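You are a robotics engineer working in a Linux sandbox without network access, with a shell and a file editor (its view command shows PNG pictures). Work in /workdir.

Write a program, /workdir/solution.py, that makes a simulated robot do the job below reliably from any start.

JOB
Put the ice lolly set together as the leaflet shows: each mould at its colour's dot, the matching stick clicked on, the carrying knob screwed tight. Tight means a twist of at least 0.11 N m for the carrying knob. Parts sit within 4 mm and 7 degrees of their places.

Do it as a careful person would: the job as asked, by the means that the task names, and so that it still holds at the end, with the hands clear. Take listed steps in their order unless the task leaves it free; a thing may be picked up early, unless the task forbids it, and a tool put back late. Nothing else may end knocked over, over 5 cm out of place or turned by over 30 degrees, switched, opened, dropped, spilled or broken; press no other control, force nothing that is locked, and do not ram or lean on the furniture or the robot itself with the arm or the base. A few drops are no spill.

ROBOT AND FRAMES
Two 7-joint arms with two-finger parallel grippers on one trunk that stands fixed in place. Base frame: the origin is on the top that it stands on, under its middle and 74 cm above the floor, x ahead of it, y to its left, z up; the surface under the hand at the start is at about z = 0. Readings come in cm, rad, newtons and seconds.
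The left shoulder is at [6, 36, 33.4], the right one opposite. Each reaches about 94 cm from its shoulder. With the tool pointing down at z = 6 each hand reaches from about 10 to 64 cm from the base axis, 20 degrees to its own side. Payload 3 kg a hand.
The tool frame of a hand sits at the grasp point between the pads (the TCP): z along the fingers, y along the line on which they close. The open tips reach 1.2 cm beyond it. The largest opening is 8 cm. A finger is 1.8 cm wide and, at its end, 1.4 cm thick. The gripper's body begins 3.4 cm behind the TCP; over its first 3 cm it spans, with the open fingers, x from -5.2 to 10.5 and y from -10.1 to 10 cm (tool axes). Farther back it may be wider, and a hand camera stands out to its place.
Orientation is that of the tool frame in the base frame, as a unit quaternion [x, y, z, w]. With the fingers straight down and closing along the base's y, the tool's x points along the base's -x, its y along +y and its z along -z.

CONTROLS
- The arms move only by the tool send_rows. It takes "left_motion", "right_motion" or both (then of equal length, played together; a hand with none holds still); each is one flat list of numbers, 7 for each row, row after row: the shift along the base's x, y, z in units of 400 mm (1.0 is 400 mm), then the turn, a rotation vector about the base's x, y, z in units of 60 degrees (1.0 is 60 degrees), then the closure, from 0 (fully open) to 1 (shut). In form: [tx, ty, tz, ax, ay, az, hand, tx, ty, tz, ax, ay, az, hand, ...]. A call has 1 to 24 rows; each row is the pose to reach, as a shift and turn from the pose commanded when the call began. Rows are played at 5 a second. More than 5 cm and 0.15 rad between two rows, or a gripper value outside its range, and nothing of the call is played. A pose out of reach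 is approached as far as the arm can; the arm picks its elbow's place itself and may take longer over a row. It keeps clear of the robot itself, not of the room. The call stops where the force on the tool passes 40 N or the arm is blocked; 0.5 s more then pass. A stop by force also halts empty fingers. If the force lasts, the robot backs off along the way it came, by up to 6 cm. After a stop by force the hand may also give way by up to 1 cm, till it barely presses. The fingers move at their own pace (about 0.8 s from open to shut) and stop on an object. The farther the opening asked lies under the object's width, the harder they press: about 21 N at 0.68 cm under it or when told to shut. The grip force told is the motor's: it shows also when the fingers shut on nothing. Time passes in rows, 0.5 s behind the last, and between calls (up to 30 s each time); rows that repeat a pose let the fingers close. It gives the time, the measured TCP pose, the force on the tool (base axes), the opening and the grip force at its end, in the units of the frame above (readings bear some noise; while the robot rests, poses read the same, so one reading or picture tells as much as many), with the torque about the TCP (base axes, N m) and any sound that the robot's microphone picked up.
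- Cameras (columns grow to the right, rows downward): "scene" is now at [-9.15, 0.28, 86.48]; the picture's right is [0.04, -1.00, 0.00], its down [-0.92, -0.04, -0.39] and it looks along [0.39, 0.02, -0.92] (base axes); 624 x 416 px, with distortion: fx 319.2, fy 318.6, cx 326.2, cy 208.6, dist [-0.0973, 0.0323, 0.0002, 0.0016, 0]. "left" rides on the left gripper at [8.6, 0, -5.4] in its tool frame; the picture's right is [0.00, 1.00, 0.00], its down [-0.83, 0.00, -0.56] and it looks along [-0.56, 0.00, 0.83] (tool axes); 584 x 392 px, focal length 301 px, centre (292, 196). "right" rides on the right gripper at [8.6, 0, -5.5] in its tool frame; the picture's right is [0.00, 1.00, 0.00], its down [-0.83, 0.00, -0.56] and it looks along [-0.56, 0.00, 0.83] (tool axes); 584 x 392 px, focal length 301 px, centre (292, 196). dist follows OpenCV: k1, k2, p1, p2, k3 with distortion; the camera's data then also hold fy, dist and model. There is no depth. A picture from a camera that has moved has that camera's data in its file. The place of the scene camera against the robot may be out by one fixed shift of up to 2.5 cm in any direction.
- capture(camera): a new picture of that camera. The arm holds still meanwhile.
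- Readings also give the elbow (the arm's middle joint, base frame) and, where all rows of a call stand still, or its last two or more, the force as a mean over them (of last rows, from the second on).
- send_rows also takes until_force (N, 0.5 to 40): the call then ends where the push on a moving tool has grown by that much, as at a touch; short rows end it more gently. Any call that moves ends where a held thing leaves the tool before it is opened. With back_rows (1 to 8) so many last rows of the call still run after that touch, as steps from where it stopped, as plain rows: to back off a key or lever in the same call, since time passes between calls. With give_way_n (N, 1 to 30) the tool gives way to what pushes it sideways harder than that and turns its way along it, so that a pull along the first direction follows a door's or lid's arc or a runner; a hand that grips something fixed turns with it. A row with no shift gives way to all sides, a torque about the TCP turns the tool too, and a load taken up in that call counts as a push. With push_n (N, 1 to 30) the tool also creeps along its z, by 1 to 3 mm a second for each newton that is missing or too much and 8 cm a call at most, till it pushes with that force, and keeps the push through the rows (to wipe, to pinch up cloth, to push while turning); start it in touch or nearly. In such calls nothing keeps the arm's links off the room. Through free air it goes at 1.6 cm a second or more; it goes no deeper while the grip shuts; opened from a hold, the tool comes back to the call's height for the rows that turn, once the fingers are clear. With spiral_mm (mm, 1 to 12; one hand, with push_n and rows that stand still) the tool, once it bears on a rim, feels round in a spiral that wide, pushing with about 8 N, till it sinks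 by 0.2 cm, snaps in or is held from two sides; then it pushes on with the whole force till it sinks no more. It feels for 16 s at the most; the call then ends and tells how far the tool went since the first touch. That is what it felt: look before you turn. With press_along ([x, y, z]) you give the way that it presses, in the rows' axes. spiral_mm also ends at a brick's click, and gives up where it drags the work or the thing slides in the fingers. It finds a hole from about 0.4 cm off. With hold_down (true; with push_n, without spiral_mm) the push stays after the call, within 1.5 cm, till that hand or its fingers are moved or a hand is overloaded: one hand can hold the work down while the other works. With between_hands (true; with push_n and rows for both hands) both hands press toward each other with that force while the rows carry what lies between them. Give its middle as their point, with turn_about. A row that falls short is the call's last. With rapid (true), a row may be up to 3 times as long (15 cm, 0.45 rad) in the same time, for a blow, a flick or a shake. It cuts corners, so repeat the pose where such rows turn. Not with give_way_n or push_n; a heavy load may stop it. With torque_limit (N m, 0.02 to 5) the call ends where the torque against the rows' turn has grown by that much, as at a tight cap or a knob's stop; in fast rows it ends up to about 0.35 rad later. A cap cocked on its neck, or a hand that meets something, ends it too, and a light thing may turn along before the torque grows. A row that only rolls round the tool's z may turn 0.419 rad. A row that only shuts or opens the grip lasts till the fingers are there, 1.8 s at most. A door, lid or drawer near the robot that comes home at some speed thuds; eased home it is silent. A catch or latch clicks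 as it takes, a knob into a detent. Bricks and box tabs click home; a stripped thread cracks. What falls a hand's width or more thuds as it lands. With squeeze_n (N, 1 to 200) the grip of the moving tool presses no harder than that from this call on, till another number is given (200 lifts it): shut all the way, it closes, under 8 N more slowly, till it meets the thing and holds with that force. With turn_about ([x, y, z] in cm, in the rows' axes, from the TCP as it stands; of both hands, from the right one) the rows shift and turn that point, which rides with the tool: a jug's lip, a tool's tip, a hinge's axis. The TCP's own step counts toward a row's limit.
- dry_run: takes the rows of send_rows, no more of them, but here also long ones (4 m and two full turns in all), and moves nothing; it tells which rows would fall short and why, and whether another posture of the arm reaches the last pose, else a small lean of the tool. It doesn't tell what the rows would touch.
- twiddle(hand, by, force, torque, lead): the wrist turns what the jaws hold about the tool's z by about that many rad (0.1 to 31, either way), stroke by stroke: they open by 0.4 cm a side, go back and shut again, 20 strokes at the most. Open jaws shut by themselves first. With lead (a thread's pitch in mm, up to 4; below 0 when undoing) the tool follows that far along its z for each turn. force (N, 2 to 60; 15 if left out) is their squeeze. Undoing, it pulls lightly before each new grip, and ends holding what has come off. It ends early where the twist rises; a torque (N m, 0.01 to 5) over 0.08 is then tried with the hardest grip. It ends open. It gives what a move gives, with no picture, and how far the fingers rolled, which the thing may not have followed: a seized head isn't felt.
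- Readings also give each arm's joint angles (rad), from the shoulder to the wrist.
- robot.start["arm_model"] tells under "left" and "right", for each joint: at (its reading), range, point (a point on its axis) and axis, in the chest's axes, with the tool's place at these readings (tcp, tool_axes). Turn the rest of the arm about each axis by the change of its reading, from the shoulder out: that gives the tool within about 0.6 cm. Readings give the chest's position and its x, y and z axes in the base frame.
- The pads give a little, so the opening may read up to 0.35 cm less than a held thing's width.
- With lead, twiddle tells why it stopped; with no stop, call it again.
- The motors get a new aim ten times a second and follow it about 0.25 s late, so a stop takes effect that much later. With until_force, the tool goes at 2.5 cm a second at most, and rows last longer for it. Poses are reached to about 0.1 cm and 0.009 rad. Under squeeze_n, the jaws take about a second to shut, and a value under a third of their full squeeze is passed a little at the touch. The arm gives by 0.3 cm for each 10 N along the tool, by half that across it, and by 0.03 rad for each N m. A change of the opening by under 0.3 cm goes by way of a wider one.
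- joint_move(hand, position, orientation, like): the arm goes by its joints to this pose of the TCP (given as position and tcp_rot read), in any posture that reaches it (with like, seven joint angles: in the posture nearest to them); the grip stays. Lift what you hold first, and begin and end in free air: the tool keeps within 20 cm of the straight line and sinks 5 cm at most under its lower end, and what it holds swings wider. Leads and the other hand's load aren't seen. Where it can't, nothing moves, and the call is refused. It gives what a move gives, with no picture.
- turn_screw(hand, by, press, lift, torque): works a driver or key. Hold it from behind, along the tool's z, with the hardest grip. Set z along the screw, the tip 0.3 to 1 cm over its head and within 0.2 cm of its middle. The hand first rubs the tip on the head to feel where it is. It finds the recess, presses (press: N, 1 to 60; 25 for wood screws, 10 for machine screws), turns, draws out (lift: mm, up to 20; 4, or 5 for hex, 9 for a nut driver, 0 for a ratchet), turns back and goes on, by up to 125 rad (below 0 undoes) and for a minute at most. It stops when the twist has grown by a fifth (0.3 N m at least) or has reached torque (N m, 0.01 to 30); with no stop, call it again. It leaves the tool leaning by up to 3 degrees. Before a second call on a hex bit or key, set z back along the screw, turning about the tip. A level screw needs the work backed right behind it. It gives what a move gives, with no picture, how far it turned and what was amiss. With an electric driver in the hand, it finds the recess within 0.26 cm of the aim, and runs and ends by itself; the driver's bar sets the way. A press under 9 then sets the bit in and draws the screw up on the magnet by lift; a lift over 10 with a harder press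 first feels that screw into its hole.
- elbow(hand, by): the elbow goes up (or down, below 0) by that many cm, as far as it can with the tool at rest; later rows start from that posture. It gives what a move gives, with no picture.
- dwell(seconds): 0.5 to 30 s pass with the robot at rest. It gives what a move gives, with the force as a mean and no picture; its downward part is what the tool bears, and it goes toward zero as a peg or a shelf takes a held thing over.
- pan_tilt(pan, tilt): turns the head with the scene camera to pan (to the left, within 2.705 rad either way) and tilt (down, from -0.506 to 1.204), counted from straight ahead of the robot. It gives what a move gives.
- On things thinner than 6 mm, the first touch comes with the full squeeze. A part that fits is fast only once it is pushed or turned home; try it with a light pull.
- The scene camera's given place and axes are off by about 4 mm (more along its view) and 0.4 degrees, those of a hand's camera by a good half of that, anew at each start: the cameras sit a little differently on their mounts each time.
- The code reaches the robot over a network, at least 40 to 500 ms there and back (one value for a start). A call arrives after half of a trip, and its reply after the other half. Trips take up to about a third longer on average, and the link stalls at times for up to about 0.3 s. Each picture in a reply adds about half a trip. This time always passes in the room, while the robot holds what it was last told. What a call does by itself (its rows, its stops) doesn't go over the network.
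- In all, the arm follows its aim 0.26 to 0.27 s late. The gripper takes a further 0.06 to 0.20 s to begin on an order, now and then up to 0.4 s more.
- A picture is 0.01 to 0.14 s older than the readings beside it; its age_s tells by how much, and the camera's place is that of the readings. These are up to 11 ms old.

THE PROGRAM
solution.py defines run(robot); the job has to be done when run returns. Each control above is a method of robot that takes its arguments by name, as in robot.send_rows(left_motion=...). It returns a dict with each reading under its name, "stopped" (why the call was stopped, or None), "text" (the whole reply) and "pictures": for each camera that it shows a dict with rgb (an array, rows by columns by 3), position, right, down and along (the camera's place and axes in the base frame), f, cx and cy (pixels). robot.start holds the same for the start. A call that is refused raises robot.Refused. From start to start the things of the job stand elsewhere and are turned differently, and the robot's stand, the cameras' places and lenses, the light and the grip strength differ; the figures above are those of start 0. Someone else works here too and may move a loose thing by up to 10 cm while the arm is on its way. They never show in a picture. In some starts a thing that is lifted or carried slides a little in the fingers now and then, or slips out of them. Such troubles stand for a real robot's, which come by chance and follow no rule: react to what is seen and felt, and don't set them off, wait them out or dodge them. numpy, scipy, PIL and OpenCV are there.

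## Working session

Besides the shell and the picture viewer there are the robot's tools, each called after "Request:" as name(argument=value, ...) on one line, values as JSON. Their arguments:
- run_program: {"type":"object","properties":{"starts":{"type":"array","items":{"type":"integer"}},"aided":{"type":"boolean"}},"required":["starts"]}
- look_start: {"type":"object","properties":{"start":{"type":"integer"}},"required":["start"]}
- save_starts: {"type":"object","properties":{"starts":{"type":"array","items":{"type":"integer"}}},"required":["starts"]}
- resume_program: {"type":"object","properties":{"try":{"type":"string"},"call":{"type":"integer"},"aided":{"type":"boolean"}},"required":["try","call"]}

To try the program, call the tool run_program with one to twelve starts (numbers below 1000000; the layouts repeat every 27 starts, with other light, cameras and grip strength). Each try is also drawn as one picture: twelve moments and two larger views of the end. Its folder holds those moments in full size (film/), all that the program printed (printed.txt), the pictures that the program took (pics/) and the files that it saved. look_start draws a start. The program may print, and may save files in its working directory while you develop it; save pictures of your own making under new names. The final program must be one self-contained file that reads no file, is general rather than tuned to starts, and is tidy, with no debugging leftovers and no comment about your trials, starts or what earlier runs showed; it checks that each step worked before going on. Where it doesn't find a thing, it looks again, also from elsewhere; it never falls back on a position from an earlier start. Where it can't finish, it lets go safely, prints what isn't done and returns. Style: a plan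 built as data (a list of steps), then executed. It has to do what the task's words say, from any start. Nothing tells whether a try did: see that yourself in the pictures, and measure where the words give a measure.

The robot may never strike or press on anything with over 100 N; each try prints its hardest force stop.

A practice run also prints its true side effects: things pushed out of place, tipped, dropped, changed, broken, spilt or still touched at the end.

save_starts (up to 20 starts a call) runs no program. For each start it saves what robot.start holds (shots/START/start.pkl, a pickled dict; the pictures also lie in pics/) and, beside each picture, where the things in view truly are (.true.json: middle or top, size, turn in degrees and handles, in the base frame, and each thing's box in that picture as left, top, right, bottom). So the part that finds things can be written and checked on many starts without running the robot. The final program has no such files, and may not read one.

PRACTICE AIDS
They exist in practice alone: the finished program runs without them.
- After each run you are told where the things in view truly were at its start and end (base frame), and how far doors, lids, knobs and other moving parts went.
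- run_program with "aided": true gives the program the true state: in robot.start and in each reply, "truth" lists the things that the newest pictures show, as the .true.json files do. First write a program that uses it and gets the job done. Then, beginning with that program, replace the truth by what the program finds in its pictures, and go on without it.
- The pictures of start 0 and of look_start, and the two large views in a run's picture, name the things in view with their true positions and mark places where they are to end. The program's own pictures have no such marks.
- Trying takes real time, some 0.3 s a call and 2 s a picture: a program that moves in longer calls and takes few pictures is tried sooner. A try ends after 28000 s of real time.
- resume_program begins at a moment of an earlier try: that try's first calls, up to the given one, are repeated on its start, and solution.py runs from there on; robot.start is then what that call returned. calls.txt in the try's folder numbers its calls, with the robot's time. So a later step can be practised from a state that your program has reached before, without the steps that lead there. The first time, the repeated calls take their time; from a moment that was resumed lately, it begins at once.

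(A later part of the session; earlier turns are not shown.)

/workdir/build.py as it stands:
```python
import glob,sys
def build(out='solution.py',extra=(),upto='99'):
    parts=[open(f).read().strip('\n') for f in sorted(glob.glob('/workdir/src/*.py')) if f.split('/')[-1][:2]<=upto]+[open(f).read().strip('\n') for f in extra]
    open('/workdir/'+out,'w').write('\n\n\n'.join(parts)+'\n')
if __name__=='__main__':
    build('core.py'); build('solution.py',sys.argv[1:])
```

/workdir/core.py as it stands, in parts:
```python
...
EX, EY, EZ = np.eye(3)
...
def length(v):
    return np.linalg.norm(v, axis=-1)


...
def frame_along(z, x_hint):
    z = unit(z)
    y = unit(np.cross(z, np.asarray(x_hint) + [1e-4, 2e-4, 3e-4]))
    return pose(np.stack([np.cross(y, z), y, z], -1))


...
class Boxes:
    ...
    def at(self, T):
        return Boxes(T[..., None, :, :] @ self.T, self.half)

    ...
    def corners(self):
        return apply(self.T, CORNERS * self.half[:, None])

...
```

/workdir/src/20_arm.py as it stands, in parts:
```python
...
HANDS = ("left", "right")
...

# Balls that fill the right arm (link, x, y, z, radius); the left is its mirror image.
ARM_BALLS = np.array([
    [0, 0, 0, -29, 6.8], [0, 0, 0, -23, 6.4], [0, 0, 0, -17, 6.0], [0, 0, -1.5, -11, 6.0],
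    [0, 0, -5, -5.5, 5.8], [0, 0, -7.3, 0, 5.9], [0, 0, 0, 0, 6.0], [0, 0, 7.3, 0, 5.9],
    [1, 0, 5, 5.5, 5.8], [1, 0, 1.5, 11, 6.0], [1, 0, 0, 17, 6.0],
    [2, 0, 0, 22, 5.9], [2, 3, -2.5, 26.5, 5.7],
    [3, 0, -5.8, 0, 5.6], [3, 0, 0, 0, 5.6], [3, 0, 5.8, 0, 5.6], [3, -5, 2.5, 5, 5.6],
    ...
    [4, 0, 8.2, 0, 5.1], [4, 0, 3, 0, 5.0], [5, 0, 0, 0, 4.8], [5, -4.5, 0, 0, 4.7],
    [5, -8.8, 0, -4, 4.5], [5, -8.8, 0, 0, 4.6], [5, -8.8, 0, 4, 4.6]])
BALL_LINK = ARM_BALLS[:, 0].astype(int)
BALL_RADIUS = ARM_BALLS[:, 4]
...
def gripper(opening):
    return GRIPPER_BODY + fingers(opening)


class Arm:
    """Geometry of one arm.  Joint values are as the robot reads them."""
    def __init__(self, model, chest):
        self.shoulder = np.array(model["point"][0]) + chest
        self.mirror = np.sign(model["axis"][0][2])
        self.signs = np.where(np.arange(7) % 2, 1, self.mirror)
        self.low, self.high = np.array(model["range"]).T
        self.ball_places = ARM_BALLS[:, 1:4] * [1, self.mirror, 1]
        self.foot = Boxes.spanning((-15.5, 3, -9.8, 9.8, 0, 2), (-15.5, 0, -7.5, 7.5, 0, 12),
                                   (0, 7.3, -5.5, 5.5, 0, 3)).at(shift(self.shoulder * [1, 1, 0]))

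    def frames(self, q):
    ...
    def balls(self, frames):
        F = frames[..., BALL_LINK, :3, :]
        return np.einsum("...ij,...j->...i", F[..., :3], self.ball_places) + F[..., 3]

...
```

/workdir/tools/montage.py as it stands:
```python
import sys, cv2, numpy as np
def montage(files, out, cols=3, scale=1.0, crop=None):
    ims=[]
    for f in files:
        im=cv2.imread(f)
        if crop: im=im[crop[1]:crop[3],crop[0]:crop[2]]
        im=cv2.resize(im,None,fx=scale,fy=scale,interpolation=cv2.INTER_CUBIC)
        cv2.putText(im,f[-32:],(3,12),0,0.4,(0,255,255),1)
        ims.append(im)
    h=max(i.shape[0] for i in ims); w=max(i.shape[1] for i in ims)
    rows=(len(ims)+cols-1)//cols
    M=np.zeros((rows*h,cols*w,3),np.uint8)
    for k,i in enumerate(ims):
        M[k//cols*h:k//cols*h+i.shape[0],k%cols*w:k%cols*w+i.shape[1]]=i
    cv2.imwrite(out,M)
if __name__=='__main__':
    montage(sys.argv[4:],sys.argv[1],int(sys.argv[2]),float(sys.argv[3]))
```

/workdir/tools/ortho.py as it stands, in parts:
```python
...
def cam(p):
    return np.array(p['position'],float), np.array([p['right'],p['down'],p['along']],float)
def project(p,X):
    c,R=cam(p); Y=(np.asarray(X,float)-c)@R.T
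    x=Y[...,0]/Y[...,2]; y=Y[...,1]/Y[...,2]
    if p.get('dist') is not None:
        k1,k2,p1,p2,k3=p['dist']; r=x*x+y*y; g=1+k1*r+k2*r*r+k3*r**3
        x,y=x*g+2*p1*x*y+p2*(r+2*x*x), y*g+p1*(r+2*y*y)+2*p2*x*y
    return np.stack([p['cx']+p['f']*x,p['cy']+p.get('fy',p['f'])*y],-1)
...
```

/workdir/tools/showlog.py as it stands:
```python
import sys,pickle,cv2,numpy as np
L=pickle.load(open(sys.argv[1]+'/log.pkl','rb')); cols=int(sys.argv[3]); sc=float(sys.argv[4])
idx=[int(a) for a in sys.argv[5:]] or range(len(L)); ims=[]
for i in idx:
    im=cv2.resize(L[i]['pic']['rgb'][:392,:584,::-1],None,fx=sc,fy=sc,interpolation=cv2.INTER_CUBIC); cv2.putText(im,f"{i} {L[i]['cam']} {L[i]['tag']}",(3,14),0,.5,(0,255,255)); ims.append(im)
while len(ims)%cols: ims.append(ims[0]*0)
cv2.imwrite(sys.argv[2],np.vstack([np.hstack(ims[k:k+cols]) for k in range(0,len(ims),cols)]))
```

View /workdir/start0/pics/000_scene.png

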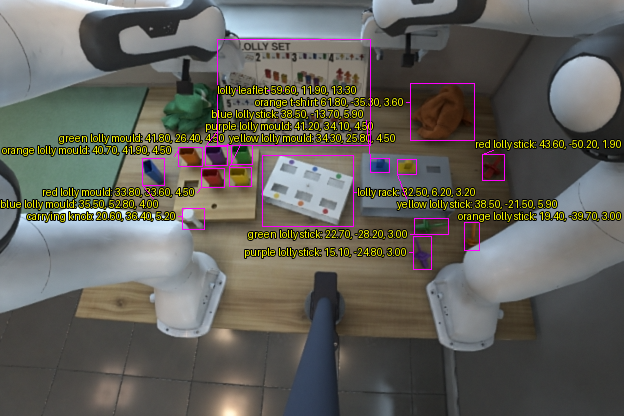

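```bash
cd /workdir && python tools/montage.py view/a.png 3 1.0 shots/{0,1,2,6,9,11,14,17,19}/pics/000_scene.png && python - <<'E'
import json
for s in range(27):
    t=json.load(open(f'shots/{s}/pics/000_scene.true.json'))
    t=t if isinstance(t,list) else t.get('things',t)
    if s==0: print(t[0])
    out=[]
    for o in t:
        n=o['name']
        if ('stick' in n or 'mould' in n or 'knob' in n):
            c=o['centre']
            std=('stick' in n and abs(c[2]-5.9)<.3 and o.get('tilt',0)<12) or ('mould' in n and abs(c[2]-4.5)<.2 and o.get('tilt',0)<12)
            if not std: out.append(f"{n.split()[0][:3]}{n.split()[-1][:2]}({c[0]:.0f},{c[1]:.0f},{c[2]:.1f})t{o.get('tilt',0):.0f}")
    print(s,' '.join(out))
E
```

```text
{'name': 'lolly rack', 'centre': [32.5, 6.2, 3.2], 'size': [22.6, 13.6, 6.3], 'yaw': 73.0, 'tilt': 0, 'foot_top_z': [0.0, 6.3], 'box': [262, 155, 353, 226]}
0 blumo(36,53,4.0)t0 redst(44,-50,1.9)t106 orast(19,-40,3.0)t119 grest(23,-28,3.0)t119 purst(15,-25,3.0)t120 carkn(21,36,5.2)t0
1 redst(54,-32,3.0)t119 orast(18,-44,3.0)t120 yelst(64,-30,3.0)t119 carkn(20,25,5.2)t0
2 gremo(37,18,4.0)t0 purst(11,-22,1.9)t106 carkn(21,32,3.4)t83
3 gremo(44,13,4.0)t0 redst(39,-42,1.9)t106 orast(21,-25,1.9)t106 grest(20,-20,1.9)t106 carkn(21,20,5.2)t0 moubl(34,28,1.1)t0
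4 blumo(51,40,4.0)t0 grest(18,-10,1.9)t106 blust(42,-0,3.0)t119 carkn(21,36,5.2)t0
5 redst(44,-41,3.0)t119 yelst(44,-35,1.9)t106 carkn(22,21,5.2)t0
6 oramo(48,38,4.0)t0 blumo(34,32,4.0)t0 redst(46,-41,1.3)t76 yelst(43,-40,2.6)t106 carkn(19,23,5.2)t0
7 oramo(53,38,4.0)t0 redst(53,-20,1.9)t106 orast(22,-28,3.0)t120 moubl(34,34,1.1)t0
8 oramo(33,44,4.0)t0 orast(23,-47,1.9)t106 blust(43,-13,1.9)t106 carkn(20,29,5.2)t0
9 gremo(38,7,4.0)t0 redst(40,-52,1.9)t106 orast(34,-56,1.9)t106 grest(8,-24,3.0)t119 carkn(20,37,5.2)t0
10 yelst(46,-23,3.0)t120 blust(28,-13,3.0)t120 carkn(20,22,5.2)t0
11 redst(32,-44,3.0)t119 orast(29,-42,2.2)t68 yelst(49,-20,1.9)t106 grest(24,-20,1.9)t106 carkn(18,26,5.2)t0
12 oramo(36,47,4.0)t0 redst(26,-52,1.9)t106 grest(20,-25,1.9)t106 purst(20,-32,1.9)t106 carkn(22,24,5.2)t0
13 oramo(37,43,4.0)t0 redst(33,-54,1.9)t106 orast(20,-34,2.2)t68 grest(20,-21,3.0)t120 purst(21,-26,2.2)t68 carkn(27,28,5.7)t0
14 oramo(39,36,4.0)t0 blumo(31,33,4.0)t0 orast(41,-54,3.0)t120 grest(24,-24,4.7)t7 purst(20,-33,1.9)t106 carkn(19,26,5.2)t0
15 gremo(43,7,4.0)t0 blust(48,-8,2.9)t99 carkn(26,31,5.7)t0
16 gremo(38,-4,4.0)t0 grest(17,-23,1.9)t106 carkn(12,19,5.2)t0
17 oramo(40,38,4.0)t0 redst(38,-64,3.8)t135 orast(26,-61,3.0)t120 blust(40,-37,1.9)t106 carkn(15,19,5.2)t0
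18 oramo(29,47,4.0)t0 redst(46,-44,1.9)t106 orast(25,-41,3.0)t119 grest(16,-21,1.9)t106 purst(24,-26,3.0)t120 carkn(22,34,5.2)t0
19 gremo(38,12,4.0)t0 orast(19,-34,1.9)t106 grest(18,-22,3.0)t119 purst(19,-28,1.8)t70 carkn(16,29,5.7)t0
20 oramo(37,43,4.0)t0 redst(46,-39,2.2)t64 yelst(42,-21,1.9)t106 blust(42,11,1.9)t106 carkn(14,25,5.2)t0
21 gremo(42,10,4.0)t0 redst(44,-41,1.9)t106 orast(28,-47,1.9)t106 yelst(51,-23,3.0)t120 blust(50,-4,3.0)t119 carkn(19,23,5.2)t0
22 oramo(42,42,4.0)t0 blumo(26,48,4.0)t0 redst(42,-54,3.0)t120 yelst(47,-31,3.0)t120 carkn(18,28,5.7)t0
23 oramo(32,41,4.0)t0 grest(25,-21,3.0)t111 blust(38,-16,4.7)t0 purst(22,-34,3.0)t119 carkn(20,20,5.2)t0
24 oramo(32,48,4.0)t0 redst(51,-41,2.5)t63 yelst(52,-26,1.9)t106 blust(46,-23,1.9)t106 carkn(22,28,5.2)t0
25 gremo(40,4,4.0)t0 redst(51,-51,1.9)t106 yelst(49,-28,1.9)t106 blust(44,-18,3.0)t120 carkn(20,20,5.2)t0
26 oramo(49,44,4.0)t0 blumo(34,45,4.0)t0 redst(50,-31,1.6)t87 orast(30,-56,3.0)t120 yelst(45,-40,3.0)t119 blust(47,-2,3.0)t119 carkn(21,37,5.2)t0
```

View /workdir/view/a.png

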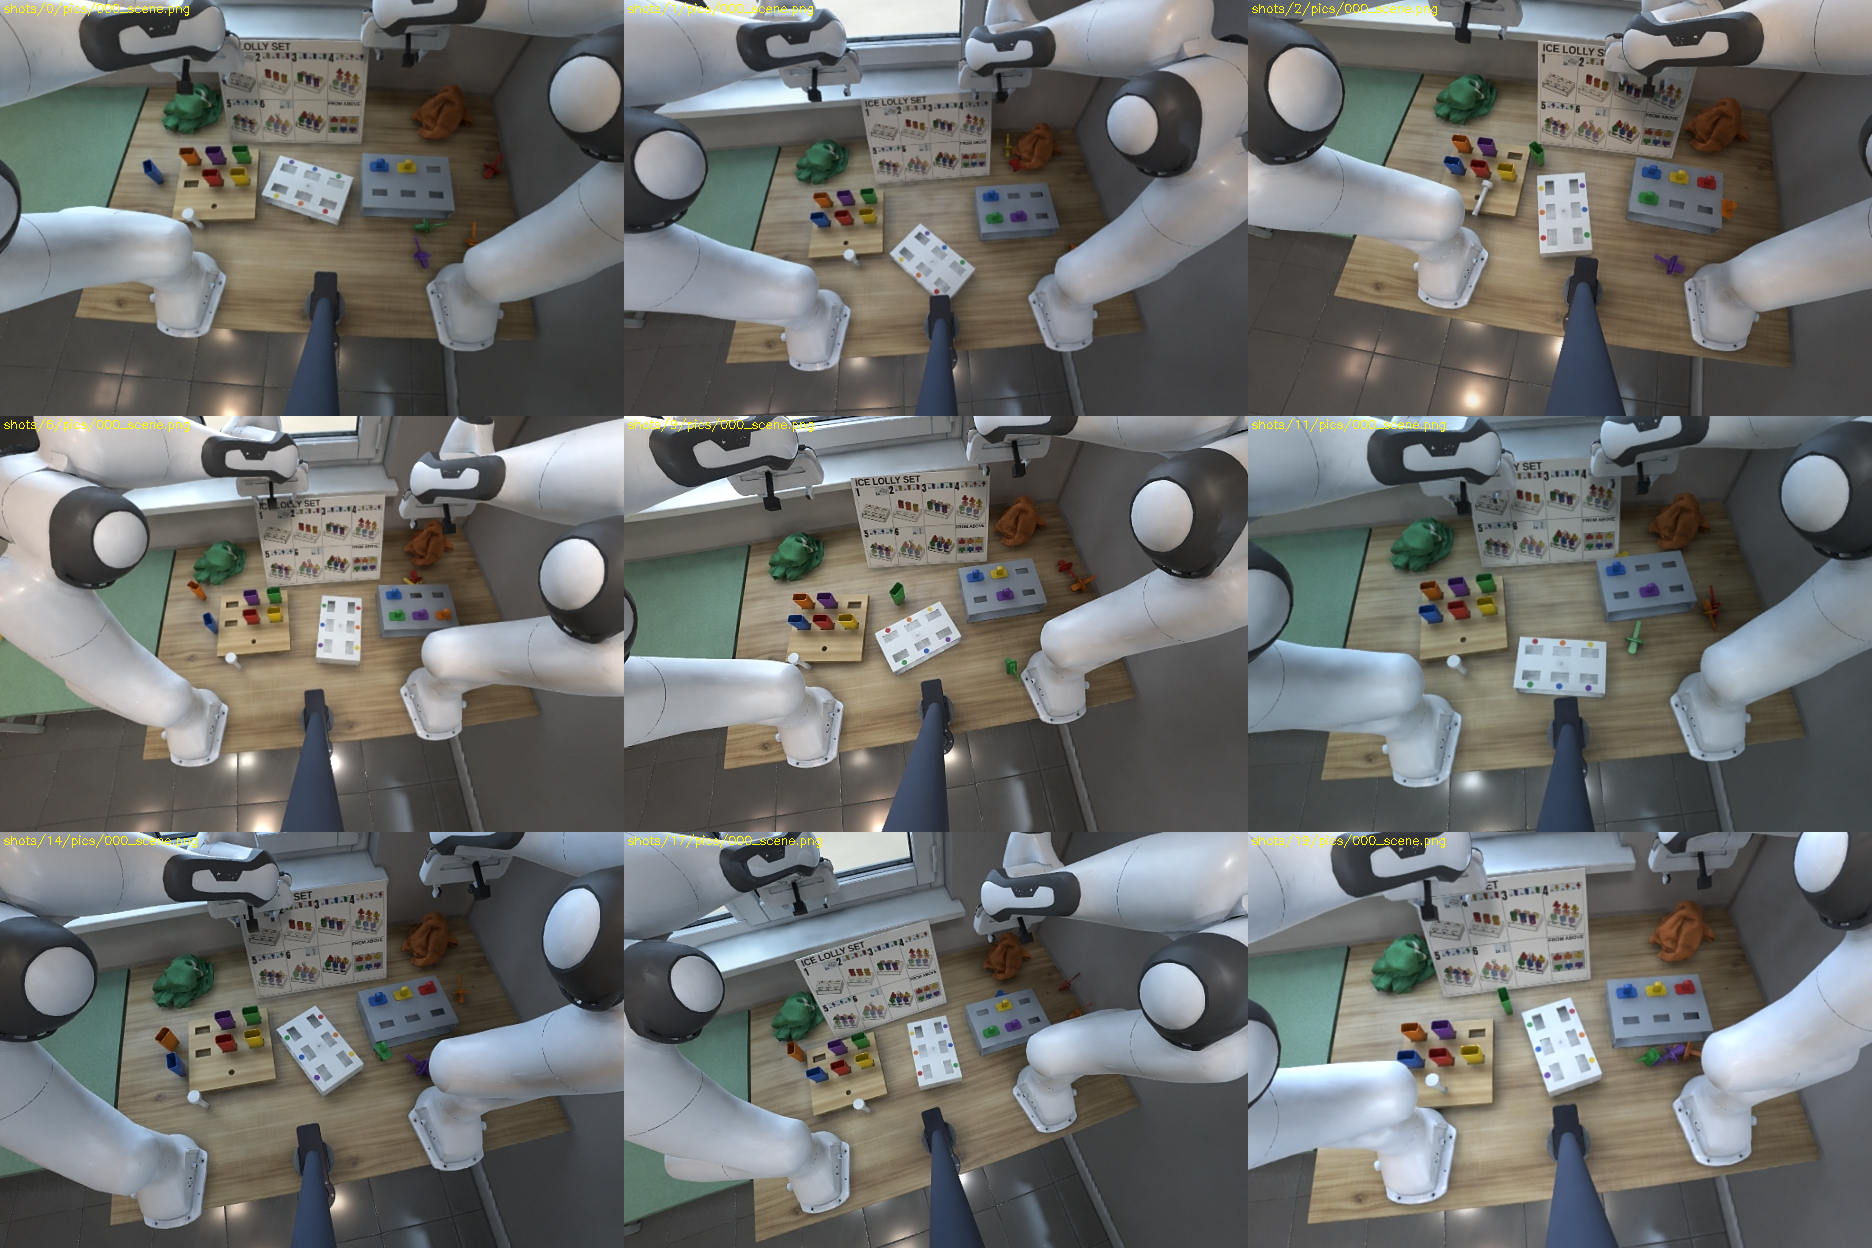

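```bash
cd /workdir && python - <<'E'
import pickle
for r in ['003_start0','004_start0','005_start13','005_start15','006_start3','006_start4']:
    try:
        L=pickle.load(open(f'runs/{r}/log.pkl','rb'))
        print(r,[(i,l['cam'],l['tag']) for i,l in enumerate(L)])
    except Exception as e: print(r,e)
E
python tools/showlog.py runs/003_start0 view/b.png 3 1.0 0 1 2 3 4 5
```

```text
003_start0 [(0, 'left', ''), (1, 'left', 'leaflet L'), (2, 'left', 'leaflet R'), (3, 'left', 'rack'), (4, 'left', 'rack'), (5, 'left', 'rack'), (6, 'left', 'moulds'), (7, 'left', 'moulds'), (8, 'left', 'mould'), (9, 'left', 'mould'), (10, 'left', 'knob'), (11, 'right', 'stand'), (12, 'right', 'stand'), (13, 'right', 'red'), (14, 'right', 'red'), (15, 'right', 'lying'), (16, 'right', 'lying'), (17, 'right', 'lying')]
004_start0 [(0, 'left', 'pre grasp'), (1, 'left', 'held mould'), (2, 'right', 'mould side'), (3, 'right', 'mould side2'), (4, 'right', 'hand'), (5, 'right', 'hand'), (6, 'right', 'hand'), (7, 'scene', 'hand'), (8, 'left', 'over slot'), (9, 'left', 'in slot'), (10, 'left', 'after'), (11, 'right', 'held stick'), (12, 'left', 'stick side'), (13, 'left', 'stick side2'), (14, 'left', 'stick side3'), (15, 'right', 'over mould'), (16, 'right', 'touch'), (17, 'right', 'pressed'), (18, 'right', 'after')]
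005_start13 [(0, 'left', 'own'), (1, 'right', 'mould side'), (2, 'right', 'mould side2'), (3, 'right', 'hand'), (4, 'right', 'hand'), (5, 'right', 'hand'), (6, 'right', 'pulled'), (7, 'right', 'after'), (8, 'left', 'own knob'), (9, 'right', 'knob side'), (10, 'left', 'over stud'), (11, 'left', 'on stud')]
005_start15 [(0, 'right', 'own'), (1, 'left', 'stick side'), (2, 'left', 'stick side2'), (3, 'left', 'stick side3'), (4, 'right', 'pulled'), (5, 'right', 'after'), (6, 'left', 'own knob'), (7, 'left', 'over stud'), (8, 'left', 'on stud')]
006_start3 [(0, 'right', 'knob'), (1, 'right', 'own knob'), (2, 'left', 'knob side'), (3, 'left', 'knob side'), (4, 'right', 'over stud'), (5, 'right', 'on stud')]
006_start4 [(0, 'right', 'green lolly stick'), (1, 'right', 'green lolly stick'), (2, 'right', 'green lolly stick'), (3, 'right', 'blue lolly stick'), (4, 'right', 'blue lolly stick'), (5, 'right', 'blue lolly stick')]
```

View /workdir/view/b.png

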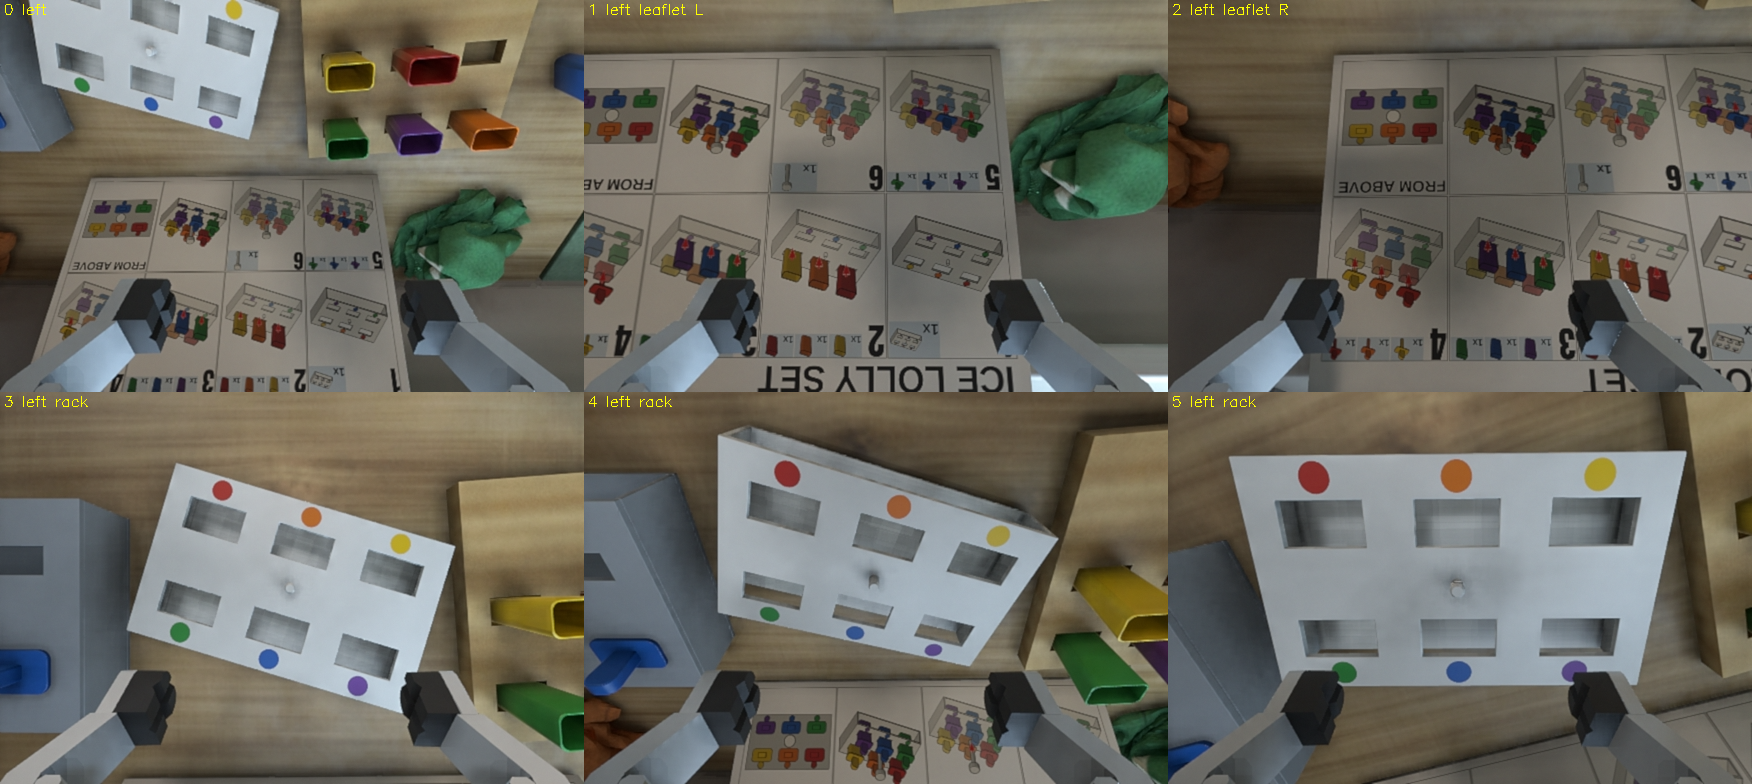

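```bash
cd /workdir && python tools/showlog.py runs/003_start0 view/c.png 3 1.0 6 8 10 11 12 13 15 16 17; python tools/showlog.py runs/004_start0 view/d.png 3 1.0 0 1 8 11 15 16 12 13 18
```

```text
(no output)
```

View /workdir/view/c.png

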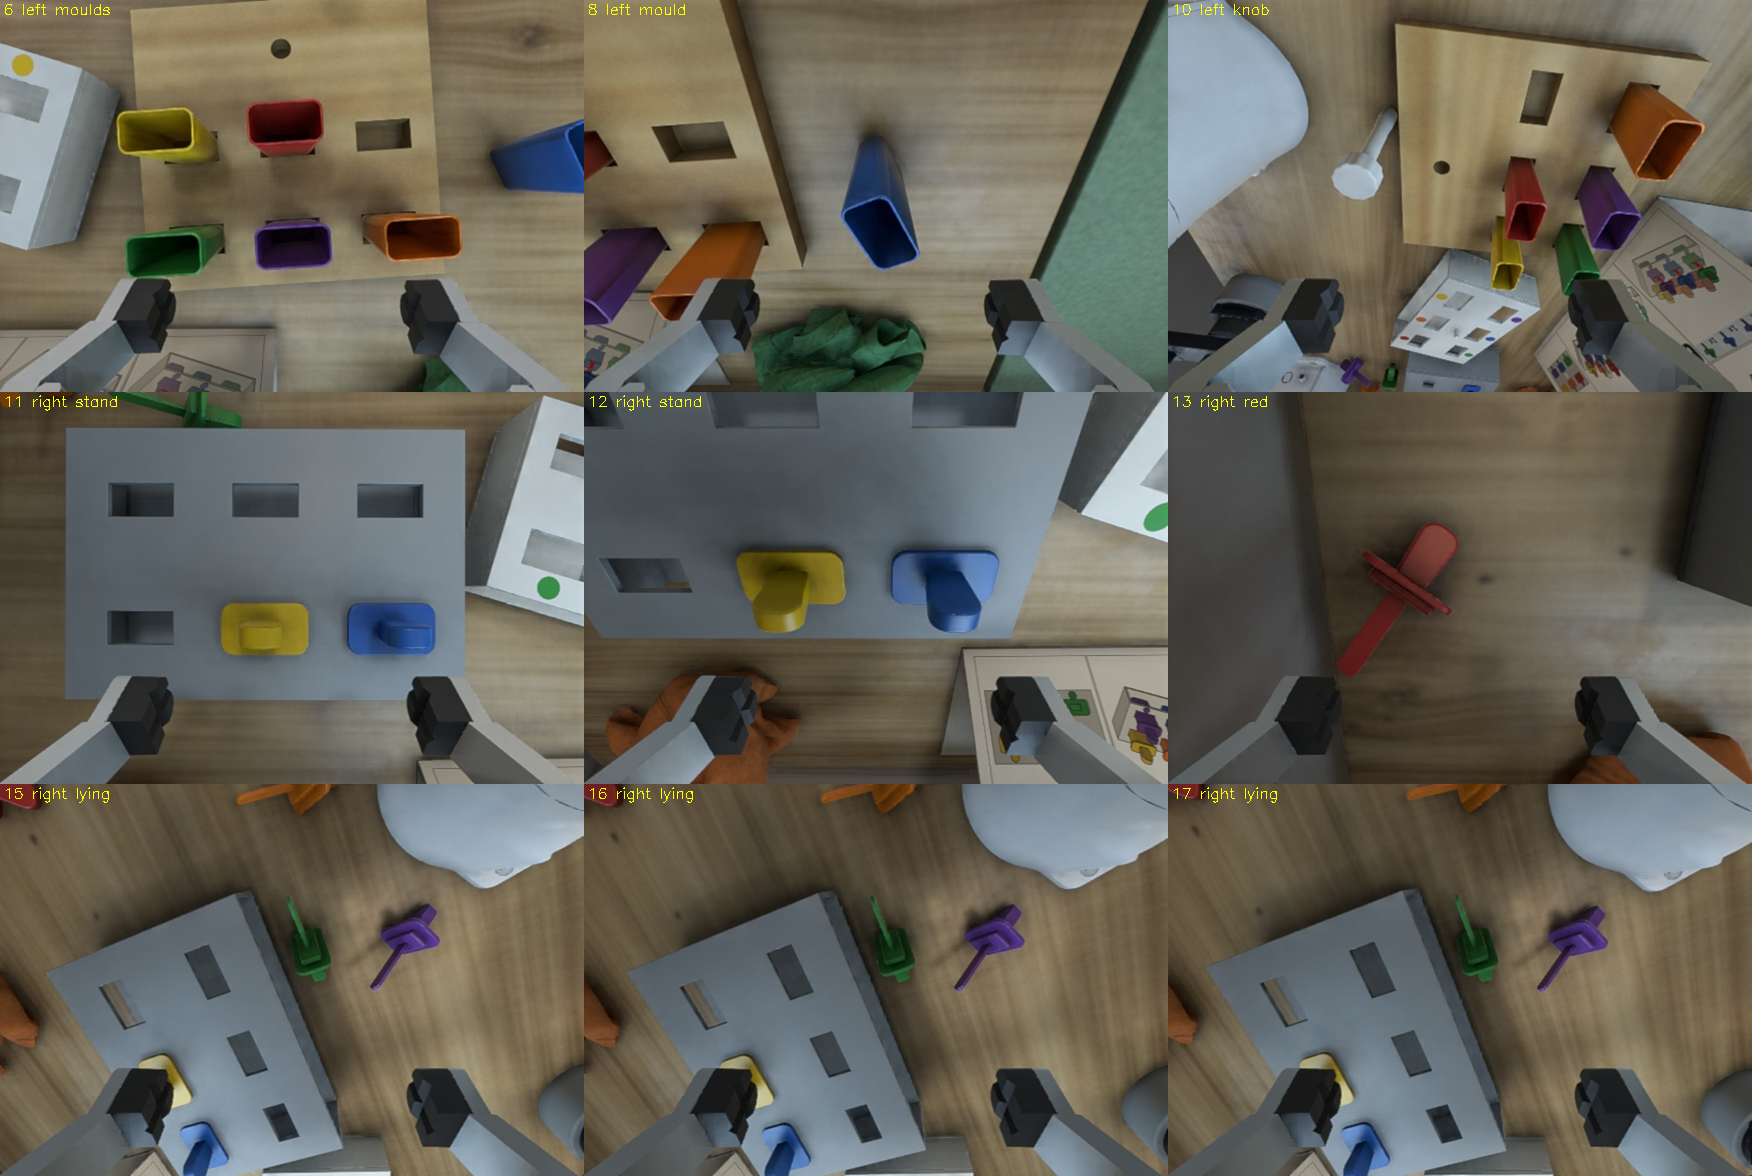

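View /workdir/view/d.png

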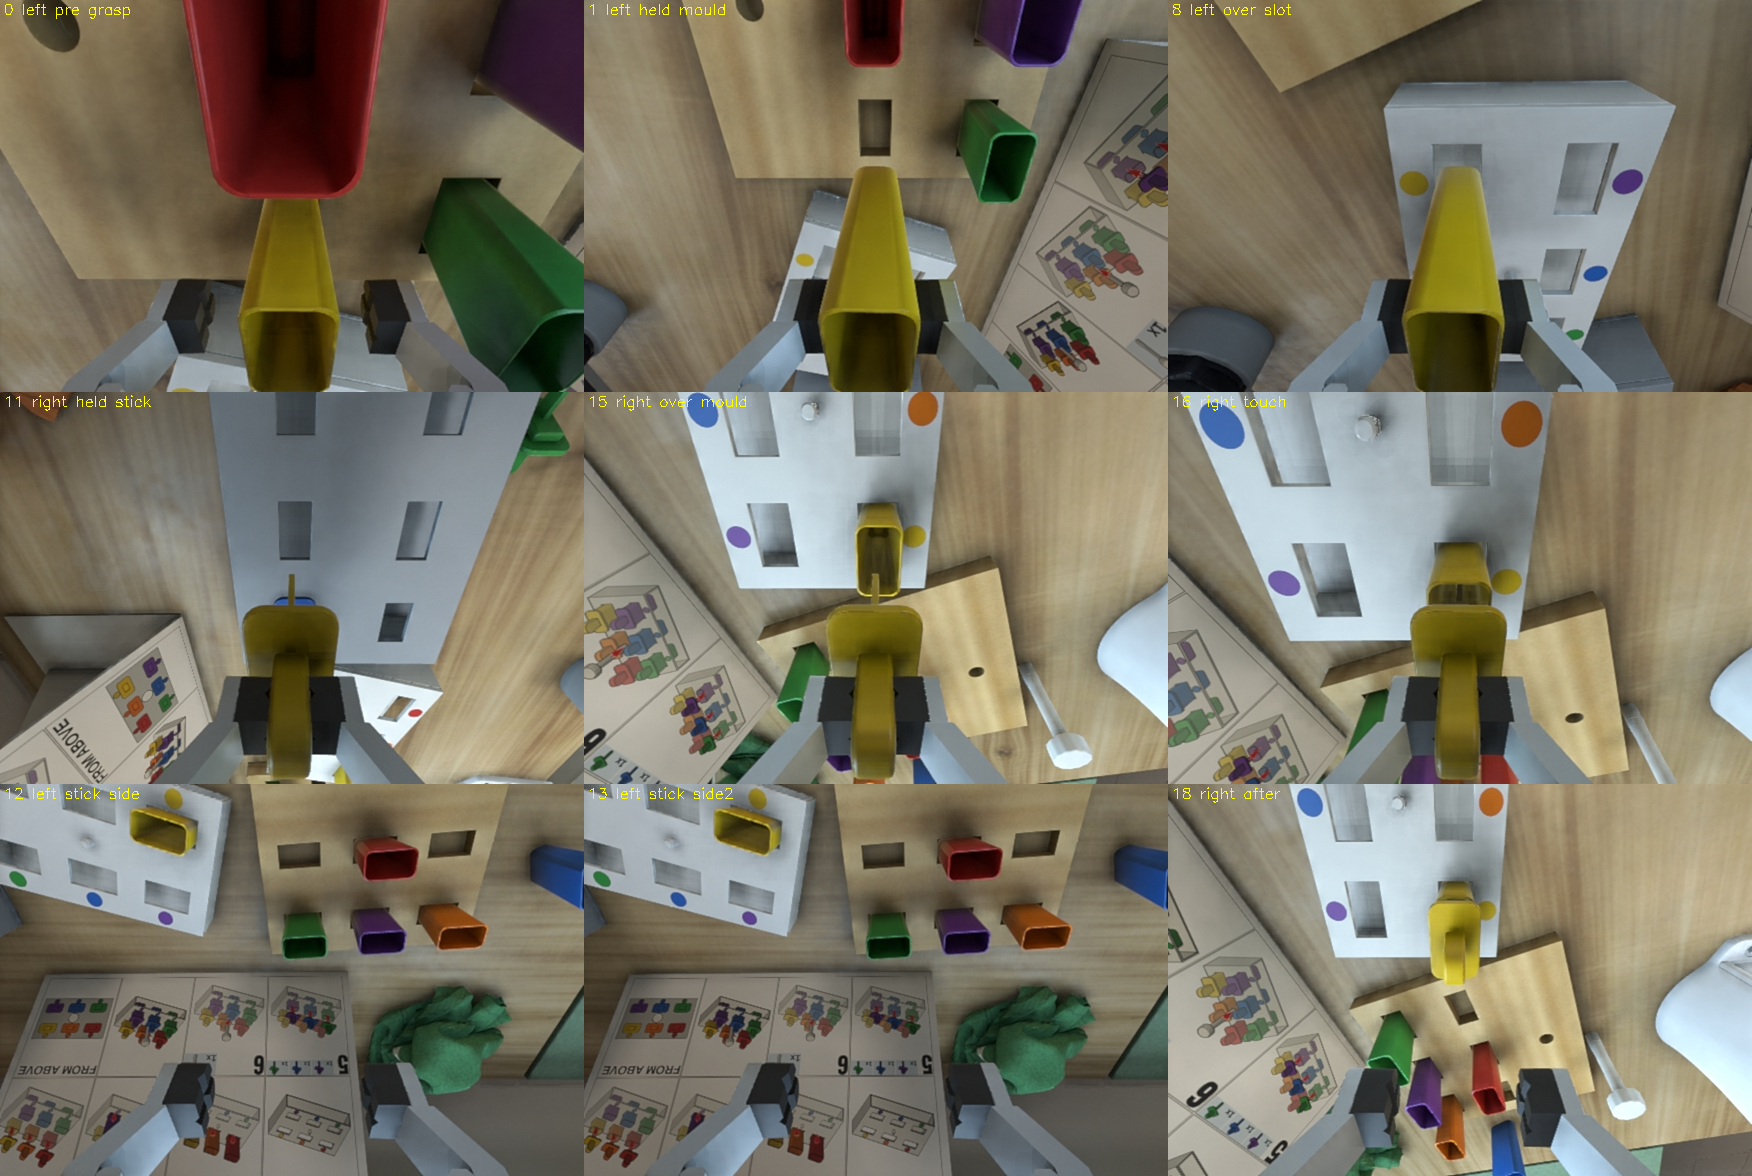

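```bash
cd /workdir && python - <<'E'
import re
s=open('src/20_arm.py').read()
s=s.replace("        self.ball_places = ARM_BALLS[:, 1:4] * [1, self.mirror, 1]\n","").replace("self.ball_places","ARM_BALLS[:, 1:4]")
s=s.replace("# Balls that fill the right arm (link, x, y, z, radius); the left is its mirror image.","# Balls that fill an arm: link, x, y, z, radius.")
s=s.replace("[5, -8.8, 0, -4, 4.5],","[5, -8.8, 0, -5, 4.5],")
open('src/20_arm.py','w').write(s)
E
python build.py; cat > tools/overlay2.py <<'E'
import sys; sys.path[:0]=['/workdir','/workdir/tools']
from core import *
from ortho import project, cam
import pickle
def draw(p,st,arms,sc=1.5):
    im=cv2.resize(p['rgb'][...,::-1],None,fx=sc,fy=sc,interpolation=cv2.INTER_CUBIC)
    c,R=cam(p); M=np.zeros(im.shape[:2],np.uint8)
    for h in HANDS:
        F=arms[h].frames(st[h+'_joint angles']); B=arms[h].balls(F)
        for b,r in zip(B,BALL_RADIUS):
            if (b-c)@R[2]<12 or length((b-c)@R[:2].T)>1.6*((b-c)@R[2]): continue
            f=frame_along(b-c,EX); a=np.linspace(0,6.29,24); ring=b+r*(np.cos(a)[:,None]*f[:3,0]+np.sin(a)[:,None]*f[:3,1])
            cv2.fillPoly(M,[(project(p,ring)*sc).astype(np.int32)],1)
        for box in (gripper(st[h+'_opening']).at(F[6])+arms[h].foot).corners():
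            if ((box-c)@R[2]).min()<3: continue
            cv2.fillPoly(M,[cv2.convexHull((project(p,box)*sc).astype(np.int32))],1)
    cs,_=cv2.findContours(M,cv2.RETR_LIST,cv2.CHAIN_APPROX_NONE); cv2.drawContours(im,cs,-1,(0,0,255),1)
    return im[:620,:930]
if __name__=='__main__':
    ims=[]
    for s in (1,6,14,17):
        d=pickle.load(open(f'shots/{s}/start.pkl','rb'))
        arms={h:Arm(d['arm_model'][h],np.array(d['chest position'])) for h in HANDS}
        ims.append(draw(d['pictures']['scene'],d,arms))
    cv2.imwrite('view/a.png',np.vstack([np.hstack(ims[:2]),np.hstack(ims[2:])]))
    print({k:v for k,v in d['pictures']['left'].items() if k!='rgb'}); print([k for k in d])
E
python tools/overlay2.py
```

```text
{'position': array([59.22, 16.96, 40.47]), 'right': array([-1.6e-03,  1.0e+00,  2.0e-04]), 'down': array([0.8269, 0.0013, 0.5623]), 'along': array([ 0.5623,  0.001 , -0.8269]), 'f': 301.3, 'cx': 292.0, 'cy': 196.0, 'age_s': 0.035}
['stopped', 'text', 'time', 'left_position', 'left_tcp_rot', 'left_wrist_force', 'left_wrist_torque', 'left_opening', 'left_gripper_force', 'left_joint angles', 'left_elbow', 'right_position', 'right_tcp_rot', 'right_wrist_force', 'right_wrist_torque', 'right_opening', 'right_gripper_force', 'right_joint angles', 'right_elbow', 'chest position', 'chest axes', 'head pan, tilt', 'pictures', 'arm_model']
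```

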